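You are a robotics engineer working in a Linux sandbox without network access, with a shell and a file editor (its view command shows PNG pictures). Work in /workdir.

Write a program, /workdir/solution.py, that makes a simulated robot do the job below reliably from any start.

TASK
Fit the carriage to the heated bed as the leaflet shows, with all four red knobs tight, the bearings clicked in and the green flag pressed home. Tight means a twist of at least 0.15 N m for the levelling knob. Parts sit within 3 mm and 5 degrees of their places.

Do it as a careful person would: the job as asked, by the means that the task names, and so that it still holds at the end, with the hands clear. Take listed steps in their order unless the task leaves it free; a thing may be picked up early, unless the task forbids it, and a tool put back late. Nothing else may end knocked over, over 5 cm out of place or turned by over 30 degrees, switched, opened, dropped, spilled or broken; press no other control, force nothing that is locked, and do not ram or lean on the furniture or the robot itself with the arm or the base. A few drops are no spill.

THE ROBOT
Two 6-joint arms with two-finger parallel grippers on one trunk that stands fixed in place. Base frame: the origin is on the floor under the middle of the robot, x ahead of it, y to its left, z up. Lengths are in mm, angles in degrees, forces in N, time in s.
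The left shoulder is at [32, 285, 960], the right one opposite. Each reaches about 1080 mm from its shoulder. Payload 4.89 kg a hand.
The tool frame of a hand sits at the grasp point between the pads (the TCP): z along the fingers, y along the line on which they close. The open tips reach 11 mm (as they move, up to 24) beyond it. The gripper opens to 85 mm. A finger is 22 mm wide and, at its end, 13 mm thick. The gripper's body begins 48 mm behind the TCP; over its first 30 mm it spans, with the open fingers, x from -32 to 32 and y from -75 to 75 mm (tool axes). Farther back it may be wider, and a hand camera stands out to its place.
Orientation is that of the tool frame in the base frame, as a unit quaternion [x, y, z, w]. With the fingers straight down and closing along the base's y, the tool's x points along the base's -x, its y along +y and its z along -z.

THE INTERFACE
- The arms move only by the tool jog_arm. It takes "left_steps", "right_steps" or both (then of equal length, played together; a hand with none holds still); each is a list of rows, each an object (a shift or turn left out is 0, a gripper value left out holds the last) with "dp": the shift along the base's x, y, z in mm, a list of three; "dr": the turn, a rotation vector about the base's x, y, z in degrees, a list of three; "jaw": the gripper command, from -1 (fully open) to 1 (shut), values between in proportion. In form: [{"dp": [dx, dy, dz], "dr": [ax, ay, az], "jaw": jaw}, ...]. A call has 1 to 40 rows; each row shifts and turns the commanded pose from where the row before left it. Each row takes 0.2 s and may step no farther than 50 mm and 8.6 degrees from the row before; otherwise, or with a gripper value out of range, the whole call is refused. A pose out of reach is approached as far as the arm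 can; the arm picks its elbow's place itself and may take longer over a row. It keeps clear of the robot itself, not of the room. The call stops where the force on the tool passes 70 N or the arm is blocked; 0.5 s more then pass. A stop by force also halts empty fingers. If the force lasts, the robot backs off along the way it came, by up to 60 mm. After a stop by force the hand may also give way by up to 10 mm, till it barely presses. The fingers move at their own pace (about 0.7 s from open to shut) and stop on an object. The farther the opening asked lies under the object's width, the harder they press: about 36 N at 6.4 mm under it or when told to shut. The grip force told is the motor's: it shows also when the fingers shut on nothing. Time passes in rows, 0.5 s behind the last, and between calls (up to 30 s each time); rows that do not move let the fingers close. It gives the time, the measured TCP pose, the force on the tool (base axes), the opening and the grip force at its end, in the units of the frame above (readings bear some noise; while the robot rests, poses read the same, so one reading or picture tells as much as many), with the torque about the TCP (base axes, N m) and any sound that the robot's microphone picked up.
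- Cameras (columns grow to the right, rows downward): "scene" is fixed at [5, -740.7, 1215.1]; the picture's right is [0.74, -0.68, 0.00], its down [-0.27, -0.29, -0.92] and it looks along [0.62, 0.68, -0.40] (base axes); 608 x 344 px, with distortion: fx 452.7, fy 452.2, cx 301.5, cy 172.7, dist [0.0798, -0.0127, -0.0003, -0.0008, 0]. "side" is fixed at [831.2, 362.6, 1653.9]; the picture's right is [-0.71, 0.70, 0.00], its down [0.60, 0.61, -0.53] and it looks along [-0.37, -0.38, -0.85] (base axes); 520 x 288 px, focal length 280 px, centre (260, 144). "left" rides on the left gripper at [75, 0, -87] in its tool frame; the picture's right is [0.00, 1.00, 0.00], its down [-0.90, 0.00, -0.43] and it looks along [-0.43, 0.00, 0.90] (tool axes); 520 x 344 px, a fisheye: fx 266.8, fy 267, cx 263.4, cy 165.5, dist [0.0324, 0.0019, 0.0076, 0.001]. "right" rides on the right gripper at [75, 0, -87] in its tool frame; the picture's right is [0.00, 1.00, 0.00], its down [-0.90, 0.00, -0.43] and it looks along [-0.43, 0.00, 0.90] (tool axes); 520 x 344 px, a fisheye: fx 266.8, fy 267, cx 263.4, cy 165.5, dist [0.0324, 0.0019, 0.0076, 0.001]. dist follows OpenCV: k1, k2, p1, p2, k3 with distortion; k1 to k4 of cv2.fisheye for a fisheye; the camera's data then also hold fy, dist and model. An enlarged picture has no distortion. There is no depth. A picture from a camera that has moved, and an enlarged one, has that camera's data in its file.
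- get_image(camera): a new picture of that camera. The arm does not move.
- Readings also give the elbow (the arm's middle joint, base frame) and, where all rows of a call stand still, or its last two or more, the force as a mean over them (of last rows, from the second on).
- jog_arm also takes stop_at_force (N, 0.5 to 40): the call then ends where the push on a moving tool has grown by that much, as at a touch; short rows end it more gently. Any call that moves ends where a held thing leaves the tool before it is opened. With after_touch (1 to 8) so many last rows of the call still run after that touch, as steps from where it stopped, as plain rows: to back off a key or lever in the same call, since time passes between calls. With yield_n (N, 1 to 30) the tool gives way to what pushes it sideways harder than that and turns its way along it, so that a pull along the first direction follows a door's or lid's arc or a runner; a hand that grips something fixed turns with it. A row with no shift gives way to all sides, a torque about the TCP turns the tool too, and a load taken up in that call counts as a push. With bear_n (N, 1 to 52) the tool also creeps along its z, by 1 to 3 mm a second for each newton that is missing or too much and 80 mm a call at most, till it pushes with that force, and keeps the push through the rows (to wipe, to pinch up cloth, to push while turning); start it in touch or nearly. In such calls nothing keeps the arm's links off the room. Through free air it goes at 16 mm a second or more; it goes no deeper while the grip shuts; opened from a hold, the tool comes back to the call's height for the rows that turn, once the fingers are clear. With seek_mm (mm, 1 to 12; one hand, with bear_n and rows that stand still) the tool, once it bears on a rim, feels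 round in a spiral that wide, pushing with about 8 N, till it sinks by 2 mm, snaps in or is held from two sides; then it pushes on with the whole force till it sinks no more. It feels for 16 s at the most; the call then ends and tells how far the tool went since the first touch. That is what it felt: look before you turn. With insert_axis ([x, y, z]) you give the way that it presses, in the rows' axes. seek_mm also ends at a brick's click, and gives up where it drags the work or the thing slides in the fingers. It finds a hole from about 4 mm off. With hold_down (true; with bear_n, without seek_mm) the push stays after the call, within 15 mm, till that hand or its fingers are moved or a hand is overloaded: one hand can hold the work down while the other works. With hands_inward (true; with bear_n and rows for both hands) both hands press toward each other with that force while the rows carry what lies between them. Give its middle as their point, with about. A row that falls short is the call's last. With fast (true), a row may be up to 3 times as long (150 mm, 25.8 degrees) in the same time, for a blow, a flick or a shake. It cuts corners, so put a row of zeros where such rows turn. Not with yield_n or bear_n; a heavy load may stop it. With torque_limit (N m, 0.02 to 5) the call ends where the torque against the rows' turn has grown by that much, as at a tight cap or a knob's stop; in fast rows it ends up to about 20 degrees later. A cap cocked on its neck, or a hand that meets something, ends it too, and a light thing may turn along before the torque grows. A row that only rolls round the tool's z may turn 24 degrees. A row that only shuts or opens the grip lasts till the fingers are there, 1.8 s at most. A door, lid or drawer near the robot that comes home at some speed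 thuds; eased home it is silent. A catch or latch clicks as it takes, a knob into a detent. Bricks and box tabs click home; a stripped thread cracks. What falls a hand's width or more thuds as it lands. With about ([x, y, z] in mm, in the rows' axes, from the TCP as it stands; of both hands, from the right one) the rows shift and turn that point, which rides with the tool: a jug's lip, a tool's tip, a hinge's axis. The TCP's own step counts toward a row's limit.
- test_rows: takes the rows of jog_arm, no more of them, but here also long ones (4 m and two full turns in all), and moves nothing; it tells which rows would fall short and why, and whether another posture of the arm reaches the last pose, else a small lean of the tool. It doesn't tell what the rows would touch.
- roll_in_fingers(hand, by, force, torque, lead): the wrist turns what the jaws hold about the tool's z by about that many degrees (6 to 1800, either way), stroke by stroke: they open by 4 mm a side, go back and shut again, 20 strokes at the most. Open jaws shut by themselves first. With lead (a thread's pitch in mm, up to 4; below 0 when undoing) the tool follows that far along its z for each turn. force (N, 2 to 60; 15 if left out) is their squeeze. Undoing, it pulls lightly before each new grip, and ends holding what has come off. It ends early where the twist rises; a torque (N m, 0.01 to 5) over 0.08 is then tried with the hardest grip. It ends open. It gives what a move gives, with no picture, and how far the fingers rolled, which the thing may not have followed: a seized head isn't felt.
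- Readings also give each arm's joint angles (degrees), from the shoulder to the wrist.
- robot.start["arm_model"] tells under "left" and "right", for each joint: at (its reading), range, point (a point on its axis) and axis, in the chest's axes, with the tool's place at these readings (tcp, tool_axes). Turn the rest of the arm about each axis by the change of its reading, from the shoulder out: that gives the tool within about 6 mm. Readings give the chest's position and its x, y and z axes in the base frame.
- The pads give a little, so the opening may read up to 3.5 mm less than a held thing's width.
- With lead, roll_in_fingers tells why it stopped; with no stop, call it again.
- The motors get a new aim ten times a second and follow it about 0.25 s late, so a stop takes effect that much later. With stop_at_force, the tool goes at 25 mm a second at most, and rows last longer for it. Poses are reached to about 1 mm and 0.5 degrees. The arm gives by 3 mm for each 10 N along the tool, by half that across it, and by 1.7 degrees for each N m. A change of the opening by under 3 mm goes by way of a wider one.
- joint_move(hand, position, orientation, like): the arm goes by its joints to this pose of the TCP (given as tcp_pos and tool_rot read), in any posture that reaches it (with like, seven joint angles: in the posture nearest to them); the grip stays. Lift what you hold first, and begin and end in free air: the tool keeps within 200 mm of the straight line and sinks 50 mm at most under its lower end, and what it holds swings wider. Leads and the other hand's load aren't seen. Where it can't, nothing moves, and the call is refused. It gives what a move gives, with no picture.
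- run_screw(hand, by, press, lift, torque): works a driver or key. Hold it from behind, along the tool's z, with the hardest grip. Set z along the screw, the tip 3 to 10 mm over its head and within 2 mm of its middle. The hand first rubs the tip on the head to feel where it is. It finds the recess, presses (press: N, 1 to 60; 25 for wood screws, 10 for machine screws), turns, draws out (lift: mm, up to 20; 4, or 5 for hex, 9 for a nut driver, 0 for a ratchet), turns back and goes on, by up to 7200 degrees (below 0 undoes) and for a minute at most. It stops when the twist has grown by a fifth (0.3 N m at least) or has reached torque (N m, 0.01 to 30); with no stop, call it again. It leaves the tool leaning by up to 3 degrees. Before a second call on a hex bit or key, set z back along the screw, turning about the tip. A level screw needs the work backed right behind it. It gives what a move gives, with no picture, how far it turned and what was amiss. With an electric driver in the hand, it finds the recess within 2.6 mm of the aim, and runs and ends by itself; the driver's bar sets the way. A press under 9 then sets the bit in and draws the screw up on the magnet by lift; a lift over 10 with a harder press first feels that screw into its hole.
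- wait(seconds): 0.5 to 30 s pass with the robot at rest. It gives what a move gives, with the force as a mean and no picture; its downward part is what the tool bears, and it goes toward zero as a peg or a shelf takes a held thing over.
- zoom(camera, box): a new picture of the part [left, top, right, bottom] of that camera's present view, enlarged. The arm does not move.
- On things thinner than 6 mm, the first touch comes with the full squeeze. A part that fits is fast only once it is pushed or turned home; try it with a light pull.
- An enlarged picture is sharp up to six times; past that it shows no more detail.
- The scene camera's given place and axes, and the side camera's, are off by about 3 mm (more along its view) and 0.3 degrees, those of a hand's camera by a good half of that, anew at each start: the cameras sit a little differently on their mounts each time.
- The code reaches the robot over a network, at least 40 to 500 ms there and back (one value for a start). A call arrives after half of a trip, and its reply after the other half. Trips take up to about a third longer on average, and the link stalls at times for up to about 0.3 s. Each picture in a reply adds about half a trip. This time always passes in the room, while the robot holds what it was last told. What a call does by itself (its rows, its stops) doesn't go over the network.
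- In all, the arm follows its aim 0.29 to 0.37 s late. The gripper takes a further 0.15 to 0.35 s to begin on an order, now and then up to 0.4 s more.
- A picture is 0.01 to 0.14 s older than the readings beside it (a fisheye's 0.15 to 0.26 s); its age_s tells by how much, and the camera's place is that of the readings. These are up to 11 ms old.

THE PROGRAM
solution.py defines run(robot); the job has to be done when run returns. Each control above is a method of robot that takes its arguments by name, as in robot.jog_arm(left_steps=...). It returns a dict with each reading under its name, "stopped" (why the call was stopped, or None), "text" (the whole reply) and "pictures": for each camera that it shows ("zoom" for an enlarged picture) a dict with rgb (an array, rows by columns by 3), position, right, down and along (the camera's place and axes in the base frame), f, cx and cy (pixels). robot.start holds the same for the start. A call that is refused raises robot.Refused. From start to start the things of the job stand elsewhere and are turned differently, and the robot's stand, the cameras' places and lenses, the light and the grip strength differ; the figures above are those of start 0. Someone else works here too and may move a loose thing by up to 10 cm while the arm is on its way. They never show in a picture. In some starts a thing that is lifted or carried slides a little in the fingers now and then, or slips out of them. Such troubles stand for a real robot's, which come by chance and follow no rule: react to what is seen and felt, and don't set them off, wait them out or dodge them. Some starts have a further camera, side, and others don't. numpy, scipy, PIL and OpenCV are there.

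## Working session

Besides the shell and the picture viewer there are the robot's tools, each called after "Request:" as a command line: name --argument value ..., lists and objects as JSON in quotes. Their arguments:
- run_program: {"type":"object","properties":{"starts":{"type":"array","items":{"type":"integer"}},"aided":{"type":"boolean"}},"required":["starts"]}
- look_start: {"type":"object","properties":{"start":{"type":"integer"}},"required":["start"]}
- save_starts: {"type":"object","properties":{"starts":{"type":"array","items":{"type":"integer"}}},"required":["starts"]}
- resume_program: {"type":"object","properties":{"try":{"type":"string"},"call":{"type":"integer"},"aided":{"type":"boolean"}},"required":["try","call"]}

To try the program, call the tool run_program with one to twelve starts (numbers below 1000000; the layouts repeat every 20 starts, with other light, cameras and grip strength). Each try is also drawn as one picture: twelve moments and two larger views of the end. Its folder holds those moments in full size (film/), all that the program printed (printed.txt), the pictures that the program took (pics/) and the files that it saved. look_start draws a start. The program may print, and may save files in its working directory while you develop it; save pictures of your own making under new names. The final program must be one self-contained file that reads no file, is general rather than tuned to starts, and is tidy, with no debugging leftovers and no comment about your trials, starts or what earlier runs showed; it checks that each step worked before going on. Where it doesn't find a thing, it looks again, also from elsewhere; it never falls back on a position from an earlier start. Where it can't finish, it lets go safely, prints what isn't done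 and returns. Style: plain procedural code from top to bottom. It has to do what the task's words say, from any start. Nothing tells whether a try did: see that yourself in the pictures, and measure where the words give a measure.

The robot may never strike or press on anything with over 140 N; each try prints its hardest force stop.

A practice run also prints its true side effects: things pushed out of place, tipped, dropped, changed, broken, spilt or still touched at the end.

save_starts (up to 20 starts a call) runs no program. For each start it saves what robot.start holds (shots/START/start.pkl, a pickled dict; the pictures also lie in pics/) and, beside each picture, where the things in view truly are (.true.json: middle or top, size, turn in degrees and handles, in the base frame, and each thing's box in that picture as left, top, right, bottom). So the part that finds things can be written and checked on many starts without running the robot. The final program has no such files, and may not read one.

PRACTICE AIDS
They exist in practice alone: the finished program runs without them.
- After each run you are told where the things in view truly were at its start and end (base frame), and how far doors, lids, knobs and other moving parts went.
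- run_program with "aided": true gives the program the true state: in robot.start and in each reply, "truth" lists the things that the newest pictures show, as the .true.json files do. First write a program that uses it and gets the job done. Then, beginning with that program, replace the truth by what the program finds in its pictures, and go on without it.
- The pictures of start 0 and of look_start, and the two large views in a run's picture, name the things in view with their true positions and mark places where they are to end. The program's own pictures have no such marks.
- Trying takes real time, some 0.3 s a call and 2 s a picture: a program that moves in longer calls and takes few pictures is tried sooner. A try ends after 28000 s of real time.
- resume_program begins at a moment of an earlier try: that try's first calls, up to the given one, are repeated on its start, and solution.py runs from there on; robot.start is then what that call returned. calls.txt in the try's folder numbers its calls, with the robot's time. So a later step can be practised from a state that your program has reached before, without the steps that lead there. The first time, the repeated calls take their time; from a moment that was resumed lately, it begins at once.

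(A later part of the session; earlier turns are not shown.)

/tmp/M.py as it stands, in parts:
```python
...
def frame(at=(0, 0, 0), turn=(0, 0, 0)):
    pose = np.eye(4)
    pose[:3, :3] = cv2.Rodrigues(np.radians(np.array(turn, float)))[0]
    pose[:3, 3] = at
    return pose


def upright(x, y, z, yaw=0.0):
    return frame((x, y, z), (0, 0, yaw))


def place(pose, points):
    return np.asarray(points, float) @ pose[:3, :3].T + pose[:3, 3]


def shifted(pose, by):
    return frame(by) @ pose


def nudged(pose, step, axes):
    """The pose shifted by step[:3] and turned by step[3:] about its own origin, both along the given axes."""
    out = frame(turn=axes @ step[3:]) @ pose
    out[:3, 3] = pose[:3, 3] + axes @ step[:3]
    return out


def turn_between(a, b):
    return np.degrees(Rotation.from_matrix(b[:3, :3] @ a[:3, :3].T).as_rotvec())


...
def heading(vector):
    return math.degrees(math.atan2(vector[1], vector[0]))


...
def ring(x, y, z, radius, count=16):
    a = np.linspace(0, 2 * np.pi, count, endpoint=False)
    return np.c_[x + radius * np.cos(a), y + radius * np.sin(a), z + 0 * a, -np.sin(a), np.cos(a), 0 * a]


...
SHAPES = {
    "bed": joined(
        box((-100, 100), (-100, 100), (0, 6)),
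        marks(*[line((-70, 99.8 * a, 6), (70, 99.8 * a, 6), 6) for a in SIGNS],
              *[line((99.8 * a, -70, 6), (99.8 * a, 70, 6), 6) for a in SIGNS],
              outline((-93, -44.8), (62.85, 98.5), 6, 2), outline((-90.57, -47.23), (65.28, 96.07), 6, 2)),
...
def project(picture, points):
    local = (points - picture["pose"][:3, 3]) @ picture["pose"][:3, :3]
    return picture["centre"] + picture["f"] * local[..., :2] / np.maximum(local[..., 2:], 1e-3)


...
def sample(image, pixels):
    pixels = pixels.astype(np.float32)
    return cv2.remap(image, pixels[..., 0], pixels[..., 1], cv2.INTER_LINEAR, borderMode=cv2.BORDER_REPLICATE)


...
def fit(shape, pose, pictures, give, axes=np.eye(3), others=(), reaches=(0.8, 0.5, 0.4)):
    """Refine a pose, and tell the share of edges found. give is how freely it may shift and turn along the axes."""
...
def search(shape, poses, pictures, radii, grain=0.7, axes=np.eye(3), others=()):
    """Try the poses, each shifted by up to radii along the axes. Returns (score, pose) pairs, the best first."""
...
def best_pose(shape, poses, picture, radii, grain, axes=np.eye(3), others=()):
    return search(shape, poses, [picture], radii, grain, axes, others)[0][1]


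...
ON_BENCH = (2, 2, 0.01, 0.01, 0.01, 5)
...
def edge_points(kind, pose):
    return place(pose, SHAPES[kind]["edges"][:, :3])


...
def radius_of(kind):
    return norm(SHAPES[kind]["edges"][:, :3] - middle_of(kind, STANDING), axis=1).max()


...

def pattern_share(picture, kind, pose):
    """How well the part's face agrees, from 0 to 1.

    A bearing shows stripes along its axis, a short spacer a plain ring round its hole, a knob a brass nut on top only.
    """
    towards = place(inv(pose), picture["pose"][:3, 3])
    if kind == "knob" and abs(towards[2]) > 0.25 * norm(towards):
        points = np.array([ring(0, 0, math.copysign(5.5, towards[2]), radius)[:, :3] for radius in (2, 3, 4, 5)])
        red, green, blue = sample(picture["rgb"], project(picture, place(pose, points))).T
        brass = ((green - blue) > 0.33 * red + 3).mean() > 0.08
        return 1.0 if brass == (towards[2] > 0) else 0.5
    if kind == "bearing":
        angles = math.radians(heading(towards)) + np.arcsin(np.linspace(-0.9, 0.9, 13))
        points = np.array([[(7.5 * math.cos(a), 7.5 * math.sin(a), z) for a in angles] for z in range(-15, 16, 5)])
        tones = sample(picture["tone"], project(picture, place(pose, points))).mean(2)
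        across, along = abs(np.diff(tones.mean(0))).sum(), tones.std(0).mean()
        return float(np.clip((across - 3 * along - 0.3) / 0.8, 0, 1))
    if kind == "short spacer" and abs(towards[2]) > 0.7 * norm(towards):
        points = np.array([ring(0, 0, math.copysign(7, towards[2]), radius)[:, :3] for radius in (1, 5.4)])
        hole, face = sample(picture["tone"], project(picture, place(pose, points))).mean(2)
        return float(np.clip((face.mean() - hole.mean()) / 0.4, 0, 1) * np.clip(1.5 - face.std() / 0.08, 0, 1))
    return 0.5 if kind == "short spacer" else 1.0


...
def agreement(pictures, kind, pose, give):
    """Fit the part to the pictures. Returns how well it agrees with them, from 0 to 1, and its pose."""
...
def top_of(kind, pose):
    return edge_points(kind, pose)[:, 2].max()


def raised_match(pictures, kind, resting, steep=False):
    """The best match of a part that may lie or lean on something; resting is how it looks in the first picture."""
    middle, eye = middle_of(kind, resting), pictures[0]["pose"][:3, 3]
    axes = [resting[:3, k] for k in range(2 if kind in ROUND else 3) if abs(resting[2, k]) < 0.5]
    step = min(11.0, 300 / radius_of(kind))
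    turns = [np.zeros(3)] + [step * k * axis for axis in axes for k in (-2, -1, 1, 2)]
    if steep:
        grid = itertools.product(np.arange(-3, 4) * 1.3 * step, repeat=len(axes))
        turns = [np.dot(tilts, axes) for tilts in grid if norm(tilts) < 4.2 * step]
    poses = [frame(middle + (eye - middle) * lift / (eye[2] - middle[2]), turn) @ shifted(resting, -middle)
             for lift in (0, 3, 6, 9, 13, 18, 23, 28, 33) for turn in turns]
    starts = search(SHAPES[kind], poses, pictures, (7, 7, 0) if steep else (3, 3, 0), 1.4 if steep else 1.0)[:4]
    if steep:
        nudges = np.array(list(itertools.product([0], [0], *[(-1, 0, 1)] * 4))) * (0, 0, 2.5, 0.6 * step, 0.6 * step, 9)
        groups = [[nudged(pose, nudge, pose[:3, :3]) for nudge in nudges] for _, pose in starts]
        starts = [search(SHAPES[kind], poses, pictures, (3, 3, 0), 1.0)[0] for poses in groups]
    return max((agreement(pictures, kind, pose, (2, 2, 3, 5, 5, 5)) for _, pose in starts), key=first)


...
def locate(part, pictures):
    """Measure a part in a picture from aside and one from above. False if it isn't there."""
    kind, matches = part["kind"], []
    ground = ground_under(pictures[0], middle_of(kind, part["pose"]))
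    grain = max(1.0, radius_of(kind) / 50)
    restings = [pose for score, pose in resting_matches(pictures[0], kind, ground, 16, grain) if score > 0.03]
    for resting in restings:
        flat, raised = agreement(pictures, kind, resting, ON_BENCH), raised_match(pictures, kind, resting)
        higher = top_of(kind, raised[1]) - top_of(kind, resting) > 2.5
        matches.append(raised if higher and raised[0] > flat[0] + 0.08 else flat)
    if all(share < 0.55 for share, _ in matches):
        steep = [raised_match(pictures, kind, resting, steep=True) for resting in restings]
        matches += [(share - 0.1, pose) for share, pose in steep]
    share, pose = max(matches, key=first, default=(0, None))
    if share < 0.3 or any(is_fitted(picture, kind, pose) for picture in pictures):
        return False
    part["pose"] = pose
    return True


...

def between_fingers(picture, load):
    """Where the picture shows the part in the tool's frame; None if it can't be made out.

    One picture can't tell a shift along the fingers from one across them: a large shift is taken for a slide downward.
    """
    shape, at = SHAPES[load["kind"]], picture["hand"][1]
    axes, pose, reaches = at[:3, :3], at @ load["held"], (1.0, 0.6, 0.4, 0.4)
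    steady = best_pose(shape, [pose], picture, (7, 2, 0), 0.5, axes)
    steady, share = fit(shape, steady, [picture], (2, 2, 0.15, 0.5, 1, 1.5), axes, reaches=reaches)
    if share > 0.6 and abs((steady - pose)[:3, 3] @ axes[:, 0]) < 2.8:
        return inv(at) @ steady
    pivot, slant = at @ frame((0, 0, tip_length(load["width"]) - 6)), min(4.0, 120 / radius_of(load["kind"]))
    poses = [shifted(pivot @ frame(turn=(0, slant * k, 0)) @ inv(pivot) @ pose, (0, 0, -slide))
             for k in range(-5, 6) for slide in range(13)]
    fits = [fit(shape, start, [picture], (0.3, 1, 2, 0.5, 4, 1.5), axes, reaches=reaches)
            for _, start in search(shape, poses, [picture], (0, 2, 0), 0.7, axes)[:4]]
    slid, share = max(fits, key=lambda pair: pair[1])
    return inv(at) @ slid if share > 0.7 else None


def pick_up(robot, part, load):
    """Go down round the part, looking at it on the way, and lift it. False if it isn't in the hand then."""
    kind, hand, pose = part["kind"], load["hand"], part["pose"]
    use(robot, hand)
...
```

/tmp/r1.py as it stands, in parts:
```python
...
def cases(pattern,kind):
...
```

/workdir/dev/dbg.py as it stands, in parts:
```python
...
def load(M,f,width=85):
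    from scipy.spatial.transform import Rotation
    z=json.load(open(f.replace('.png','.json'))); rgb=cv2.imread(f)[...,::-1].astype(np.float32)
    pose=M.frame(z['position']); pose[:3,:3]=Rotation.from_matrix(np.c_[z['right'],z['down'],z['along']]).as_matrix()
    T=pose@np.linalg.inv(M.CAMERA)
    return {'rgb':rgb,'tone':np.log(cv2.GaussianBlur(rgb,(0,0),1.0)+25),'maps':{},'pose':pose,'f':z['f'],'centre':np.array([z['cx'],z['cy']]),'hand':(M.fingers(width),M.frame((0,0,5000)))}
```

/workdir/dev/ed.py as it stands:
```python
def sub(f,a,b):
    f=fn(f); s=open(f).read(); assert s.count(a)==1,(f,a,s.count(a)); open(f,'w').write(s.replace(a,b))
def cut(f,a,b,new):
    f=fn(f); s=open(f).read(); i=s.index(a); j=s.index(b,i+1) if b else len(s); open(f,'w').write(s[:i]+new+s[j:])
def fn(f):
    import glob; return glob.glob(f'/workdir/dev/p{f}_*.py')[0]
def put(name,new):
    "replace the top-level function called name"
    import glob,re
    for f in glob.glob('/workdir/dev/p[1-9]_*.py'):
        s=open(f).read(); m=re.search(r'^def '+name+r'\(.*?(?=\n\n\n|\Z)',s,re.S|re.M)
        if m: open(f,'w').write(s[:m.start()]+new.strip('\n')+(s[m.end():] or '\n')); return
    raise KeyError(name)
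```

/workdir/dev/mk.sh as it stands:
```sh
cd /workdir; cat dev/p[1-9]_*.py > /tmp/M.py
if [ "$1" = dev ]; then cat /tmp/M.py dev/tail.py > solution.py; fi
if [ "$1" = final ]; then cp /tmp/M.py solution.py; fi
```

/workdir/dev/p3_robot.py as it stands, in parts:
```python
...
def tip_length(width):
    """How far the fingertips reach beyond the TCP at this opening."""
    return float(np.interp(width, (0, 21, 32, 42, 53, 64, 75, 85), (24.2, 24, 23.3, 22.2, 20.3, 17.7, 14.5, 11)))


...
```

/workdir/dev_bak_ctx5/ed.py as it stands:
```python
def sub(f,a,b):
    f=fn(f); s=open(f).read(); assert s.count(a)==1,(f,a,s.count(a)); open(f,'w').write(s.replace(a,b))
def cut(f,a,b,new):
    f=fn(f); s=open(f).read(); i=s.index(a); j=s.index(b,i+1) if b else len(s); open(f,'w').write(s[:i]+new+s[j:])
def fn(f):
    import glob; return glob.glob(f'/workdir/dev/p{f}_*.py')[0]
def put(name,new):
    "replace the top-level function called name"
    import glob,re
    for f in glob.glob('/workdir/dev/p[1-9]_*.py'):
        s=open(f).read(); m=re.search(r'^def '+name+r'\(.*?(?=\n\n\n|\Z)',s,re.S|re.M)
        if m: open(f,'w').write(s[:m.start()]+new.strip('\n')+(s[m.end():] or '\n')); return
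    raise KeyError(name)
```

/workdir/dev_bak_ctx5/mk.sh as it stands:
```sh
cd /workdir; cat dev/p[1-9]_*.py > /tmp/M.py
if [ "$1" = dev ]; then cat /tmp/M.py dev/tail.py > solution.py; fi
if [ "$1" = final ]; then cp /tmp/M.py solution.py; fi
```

View /tmp/a.png

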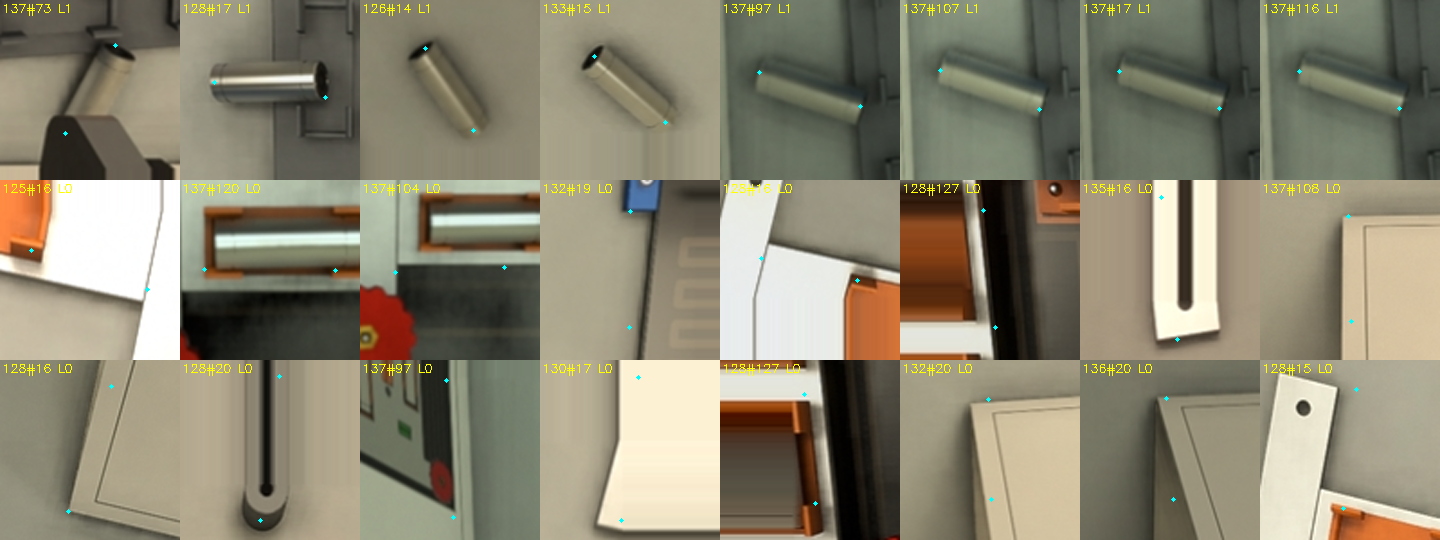

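```bash
cd /workdir; cat > /tmp/e2.py <<'EOF'
from ed import *
put('pattern_share','''
def bearing_tones(picture, pose, along, across):
    """The brightness on a grid over the bearing and its surroundings, as the camera faces it."""
    facing = pose @ upright(0, 0, 0, heading(place(inv(pose), picture["pose"][:3, 3])))
    points = [[(math.sqrt(max(0, 7.5 ** 2 - y * y)), y, z) for y in across] for z in along]
    return sample(picture["tone"], project(picture, place(facing, points))).mean(2)


def stripe_share(picture, pose):
    """A bearing shows even stripes along its axis that stop at both ends; the brightest outshines its surroundings."""
    along, across = np.linspace(-15, 15, 7), np.linspace(-6.75, 6.75, 13)
    body, ends = bearing_tones(picture, pose, along, across), bearing_tones(picture, pose, (-27, -20, 20, 27), across)
    uneven, beside = body.std(0).mean(), bearing_tones(picture, pose, along, (-11, 11)).mean(0).max()
    stripes = (abs(np.diff(body.mean(0))).sum() - 3 * uneven) / 0.5
    stop = min((ends[0] - ends[1]).std(), (ends[2] - ends[3]).std()) / (uneven + 0.05)
    shine = 0.7 + (body.mean(0).max() - beside) / 0.3
    return float(np.clip((stripes, stop, shine), (0, 0.1, 0.4), 1).prod())


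def pattern_share(picture, kind, pose):
    """How well the part's face agrees, from 0 to 1.

    A short spacer shows a plain ring round its hole, a knob a brass nut on top only.
    """
    towards = place(inv(pose), picture["pose"][:3, 3])
    if kind == "bearing":
        return stripe_share(picture, pose)
    if kind == "knob" and abs(towards[2]) > 0.25 * norm(towards):
        points = np.array([ring(0, 0, math.copysign(5.5, towards[2]), radius)[:, :3] for radius in (2, 3, 4, 5)])
        red, green, blue = sample(picture["rgb"], project(picture, place(pose, points))).T
        brass = ((green - blue) > 0.33 * red + 3).mean() > 0.08
        return 1.0 if brass == (towards[2] > 0) else 0.5
    if kind == "short spacer" and abs(towards[2]) > 0.7 * norm(towards):
        points = np.array([ring(0, 0, math.copysign(7, towards[2]), radius)[:, :3] for radius in (1, 5.4)])
        hole, face = sample(picture["tone"], project(picture, place(pose, points))).mean(2)
        return float(np.clip((face.mean() - hole.mean()) / 0.4, 0, 1) * np.clip(1.5 - face.std() / 0.08, 0, 1))
    return 0.5 if kind == "short spacer" else 1.0
''')
sub(4,'''def raised_match(''','''def sticks_in(kind, pose):
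    """Whether the part would stick in the bench, the bed or the bearing rest at this pose."""
    points = edge_points(kind, pose)
    for thing in things:
        if thing["kind"] in ("bench", "bed", "rest"):
            planes = SHAPES[thing["kind"]]["solids"]
            gaps = (planes[..., :3] @ place(inv(thing["pose"]), points).T - planes[..., 3:]).max(1).min(0)
            if (gaps < -1.5).mean() > 0.02:
                return True
    return False


def raised_match(''')
sub(4,'''             for lift in (0, 3, 6, 9, 13, 18, 23, 28, 33) for turn in turns]
''','''             for lift in (0, 3, 6, 9, 13, 18, 23, 28, 33) for turn in turns]
    poses = [pose for pose in poses if not sticks_in(kind, pose)]
''')
sub(5,'''        flat, raised = agreement(pictures, kind, resting, ON_BENCH), raised_match(pictures, kind, resting)
        higher = top_of(kind, raised[1]) - top_of(kind, resting) > 2.5
        matches.append(raised if higher and raised[0] > flat[0] + 0.08 else flat)
''','''        raised = raised_match(pictures, kind, resting)
        level = np.r_[(raised[1] - resting)[:3, 3], turn_between(resting, raised[1])] * (1, 1, 0, 0, 0, 1)
        flats = [agreement(pictures, kind, nudged(resting, step, np.eye(3)), ON_BENCH) for step in (0 * level, level)]
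        flat = max(((share * (0.6 if sticks_in(kind, pose) else 1), pose) for share, pose in flats), key=first)
        higher = top_of(kind, raised[1]) - top_of(kind, resting) > 2.5
        matches.append(raised if higher and raised[0] > flat[0] + 0.08 else flat)
''')
put('between_fingers','''
def between_fingers(picture, load):
    """Where the picture shows the part in the tool's frame; None if it can't be made out.

    One picture hardly tells a shift along the fingers from one across them: a part tends to slide downward.
    """
    shape, at = SHAPES[load["kind"]], picture["hand"][1]
    axes, pose, reaches = at[:3, :3], at @ load["held"], (1.0, 0.6, 0.4, 0.4)
    steady = best_pose(shape, [pose], picture, (7, 2, 0), 0.5, axes)
    steady, share = fit(shape, steady, [picture], (2, 2, 0.15, 0.5, 1, 1.5), axes, reaches=reaches)
    across = abs((steady - pose)[:3, 3] @ axes[:, 0])
    if share > 0.6 and across < 1.8:
        return inv(at) @ steady
    pivot, slant = at @ frame((0, 0, tip_length(load["width"]) - 6)), min(4.0, 120 / radius_of(load["kind"]))
    poses = [shifted(pivot @ frame(turn=(0, slant * k, 0)) @ inv(pivot) @ pose, (0, 0, -slide))
             for k in range(-5, 6) for slide in range(13)]
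    fits = [fit(shape, start, [picture], (0.3, 1, 2, 0.5, 4, 1.5), axes, reaches=reaches)
            for _, start in search(shape, poses, [picture], (0, 2, 0), 0.7, axes)[:4]]
    slid, slid_share = max(fits, key=lambda pair: pair[1])
    if slid_share > max(0.62, share - 0.08):
        return inv(at) @ slid
    return inv(at) @ steady if share > 0.6 and across < 4 else None
''')
EOF
PYTHONPATH=dev python3 /tmp/e2.py; sh dev/mk.sh; cat > /tmp/r2.py <<'EOF'
import sys,time; sys.path[:0]=['/tmp','/workdir/dev']
from r1 import *
kind=sys.argv[2]
for run,n,ok,pose in cases(sys.argv[1],kind):
    pics=[show.pic(run,k)[0] for k in (n,n-1)]; out=f'{run[-3:]} #{n} {ok} {pose[:3,3]}'; t=time.time()
    for jit in((0,0,0),(3,-2,0)):
        part={'kind':kind,'pose':M.shifted(pose,jit)}; r=M.locate(part,pics); T=part['pose']
        out+=f" | {r} {M.agreement(pics,kind,T,(.1,.1,.01,.01,.01,.01))[0]:.2f} d {T[:3,3]-pose[:3,3]} tilt {np.degrees(np.arcsin(T[2,2])):.0f}"
    print(out,f'{time.time()-t:.1f}',flush=True)
EOF
python3 /tmp/r2.py '024_start1*' bearing
```

```text
125 #92 True [ 487.3 -124.1  748.1] | True 0.83 d [ 0.1  0.1 -0. ] tilt -0 | True 0.83 d [ 0.1  0.1 -0. ] tilt -0 0.9
125 #98 True [478.3  -8.9 748.1] | True 0.85 d [-0.   0.1 -0. ] tilt -0 | True 0.85 d [-0.   0.1 -0. ] tilt -0 0.9
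125 #104 True [588.9 180.8 748.1] | True 0.83 d [ 0.   0.1 -0. ] tilt -0 | True 0.84 d [ 0.   0.1 -0. ] tilt -0 0.8
126 #79 True [734.1  43.2 746.7] | True 0.61 d [ 0.4 -0.7 -0. ] tilt -0 | True 0.71 d [-0.3  0.4 -0. ] tilt 0 0.8
126 #85 True [721.2 -49.1 746.7] | True 0.58 d [ 0.6 -1.8 -0. ] tilt -0 | True 0.59 d [ 0.6 -1.8 -0. ] tilt -0 0.8
126 #91 True [945.8 277.2 746.7] | True 0.69 d [-0.1 -0.9 -0. ] tilt 0 | True 0.70 d [-0.1 -0.9 -0. ] tilt 0 0.8
128 #90 True [708.1  -7.2 746.8] | True 0.79 d [-0.2  0.3  6.3] tilt -17 | True 0.74 d [-0.3  0.3  5.8] tilt -16 1.7
128 #95 True [707.4  -6.4 746.8] | True 0.80 d [ 0.6 -0.4  7. ] tilt -18 | True 0.80 d [ 0.6 -0.4  7. ] tilt -18 0.9
128 #100 True [707.7  -6.8 749.6] | True 0.57 d [0.4 0.3 4. ] tilt -20 | True 0.57 d [0.4 0.3 4. ] tilt -20 0.8
128 #105 True [708.5  -7.1 753.6] | True 0.85 d [ 0.  -0.  -0.1] tilt -11 | True 0.59 d [-0.3 -0.3 -0.1] tilt -10 1.7
128 #110 True [710.1  -7.  753.7] | True 0.60 d [-0.4 -0.5 -0.1] tilt -11 | True 0.84 d [-0. -0. -0.] tilt -11 1.7
128 #115 True [801.4 122.4 746.8] | True 0.82 d [-0.  0. -0.] tilt 0 | True 0.81 d [-0.  0. -0.] tilt 0 0.8
128 #121 True [944.  123.3 746.8] | True 0.83 d [ 0. -0. -0.] tilt 0 | True 0.83 d [ 0. -0. -0.] tilt 0 0.8
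128 #129 True [736.4 -20.6 754.6] | True 0.55 d [0.4 0.1 0.7] tilt -0 | True 0.64 d [0.3 0.  0.6] tilt -0 1.7
129 #85 True [558.5 272.4 747.9] | True 0.80 d [ 0.2 -0.3 -0.5] tilt 0 | True 0.80 d [ 0.2 -0.3 -0.5] tilt 0 0.8
129 #91 True [502.3 215.4 747.4] | True 0.82 d [-0. -0.  0.] tilt -0 | True 0.81 d [-0. -0.  0.] tilt -0 0.8
129 #97 True [661.5  60.1 747.4] | True 0.80 d [ 0. -0.  0.] tilt -0 | True 0.80 d [ 0. -0.  0.] tilt -0 0.8
130 #84 True [579.5  83.  747.5] | True 0.81 d [ 0. -0. -0.] tilt -0 | True 0.82 d [ 0.1 -0.1 -0. ] tilt -0 0.8
130 #90 True [600.3 -77.7 747.5] | True 0.65 d [ 0.2 -0.2 -0. ] tilt -0 | True 0.68 d [ 0.2 -0.2 -0. ] tilt -0 0.8
130 #96 False [710.8 293.1 747.5] | True 0.75 d [-1.  -1.8 -0. ] tilt -0 | True 0.75 d [-1.  -1.8 -0. ] tilt -0 0.8
130 #99 True [710.7 294.2 747.5] | True 0.81 d [-0.7 -2.9 -0. ] tilt -0 | True 0.81 d [-0.7 -2.9 -0. ] tilt -0 0.8
131 #80 True [539.3 222.1 747.6] | True 0.76 d [-0.   0.3  0. ] tilt 0 | True 0.75 d [-0.   0.3  0. ] tilt 0 0.8
131 #86 True [591.4 320.6 747.9] | True 0.51 d [ 1.4 -1.1 -0.3] tilt -0 | True 0.51 d [ 1.5 -1.2 -0.3] tilt 0 2.7
131 #92 True [536.2 377.4 747.6] | True 0.72 d [-0. -0.  0.] tilt -0 | True 0.71 d [-0. -0.  0.] tilt -0 0.9
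132 #80 True [ 384.7 -192.6  747.9] | True 0.85 d [-0.4 -0.1 -0. ] tilt -0 | True 0.85 d [-0.4 -0.1 -0. ] tilt -0 0.9
132 #86 True [606.4 151.9 747.9] | True 0.81 d [ 0. -0. -0.] tilt 0 | True 0.81 d [ 0. -0. -0.] tilt 0 0.9
132 #92 True [718.9   7.9 747.9] | True 0.80 d [-0.  0. -0.] tilt 0 | True 0.80 d [-0.  0. -0.] tilt 0 0.9
133 #91 True [478.9 203.9 748.4] | True 0.85 d [-0. -0.  0.] tilt -0 | True 0.85 d [-0. -0.  0.] tilt -0 0.9
133 #97 True [631.8 390.9 748.4] | True 0.87 d [-0.  0.  0.] tilt 0 | True 0.87 d [-0.  0.  0.] tilt 0 0.9
133 #103 True [656.6   4.5 748.4] | True 0.75 d [-0.1 -0.6  0. ] tilt -0 | True 0.75 d [-0.1 -0.6  0. ] tilt -0 0.9
135 #80 True [628.   36.7 755.2] | True 0.79 d [-0.   0.1  0.3] tilt -0 | True 0.78 d [-0.   0.   0.1] tilt -0 0.8
135 #86 True [565.1 207.8 751.3] | True 0.85 d [-0.  0.  0.] tilt 10 | True 0.84 d [-0.  0.  0.] tilt 10 0.9
135 #92 True [589.5 327.3 749.1] | True 0.70 d [ 0.1 -0.  -1.4] tilt 0 | True 0.69 d [ 0.1 -0.1 -1.4] tilt 0 0.9
136 #85 True [ 433.5 -121.7  747.5] | True 0.77 d [-0.  0. -0.] tilt 0 | True 0.76 d [-0.  0. -0.] tilt 0 0.9
136 #91 True [618.4 179.4 748. ] | True 0.85 d [ 0.2  0.  -0.5] tilt 0 | True 0.85 d [ 0.2  0.  -0.5] tilt 0 0.9
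136 #96 True [617.9 154.2 747.5] | True 0.76 d [-0.8  0.2 -0. ] tilt 0 | True 0.76 d [-0.8  0.2 -0. ] tilt 0 0.9
136 #102 True [504.6 297.2 747.5] | True 0.82 d [-1.9  0.8 -0. ] tilt 0 | True 0.81 d [-1.9  0.8 -0. ] tilt 0 0.9
137 #85 True [624.4 336.9 746.6] | True 0.79 d [-0.  -0.1  0. ] tilt -0 | True 0.79 d [-0.  -0.1  0. ] tilt -0 0.8
137 #91 True [ 676.7 -170.6  746.9] | True 0.79 d [ 0.   0.  -0.3] tilt -0 | True 0.78 d [ 0.   0.  -0.3] tilt -0 0.8
137 #103 False [528.6 -69.4 746.6] | False 0.01 d [0. 0. 0.] tilt -0 | False 0.00 d [ 3. -2.  0.] tilt -0 0.2
137 #112 False [485.9 -69.3 746.6] | False 0.00 d [0. 0. 0.] tilt -0 | False 0.00 d [ 3. -2.  0.] tilt -0 2.4
137 #124 True [717.9  68.1 750. ] | True 0.65 d [-0.   0.  -0.1] tilt 9 | True 0.65 d [-0.   0.  -0.1] tilt 9 0.9
```

```bash
cd /workdir; ls; ls dev; cat dev/mk.sh; sh dev/mk.sh dev; wc -l solution.py /tmp/M.py; awk 'length>120' /tmp/M.py | head
```

```text
dev
dev_bak_ctx5
pics
runs
shots
solution.py
start0
__pycache__
c0.npy
c1.npy
dbg.py
ed.py
lay.py
lib0.py
m_locate.py
m_reach.py
m_survey.py
mdl.py
meas.py
mk.sh
mont.py
p1_geom.py
p2_fit.py
p3_robot.py
p4_find.py
p5_move.py
p6_grasp.py
p7_fit.py
show.py
st1.pkl
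sum.py
t1.pkl
t2.pkl
tail.py
x1.py
x1h.py
x2.py
x3.py
x4.py
x5.py
cd /workdir; cat dev/p[1-9]_*.py > /tmp/M.py
if [ "$1" = dev ]; then cat /tmp/M.py dev/tail.py > solution.py; fi
if [ "$1" = final ]; then cp /tmp/M.py solution.py; fi
  1633 solution.py
  1578 /tmp/M.py
  3211 total
```

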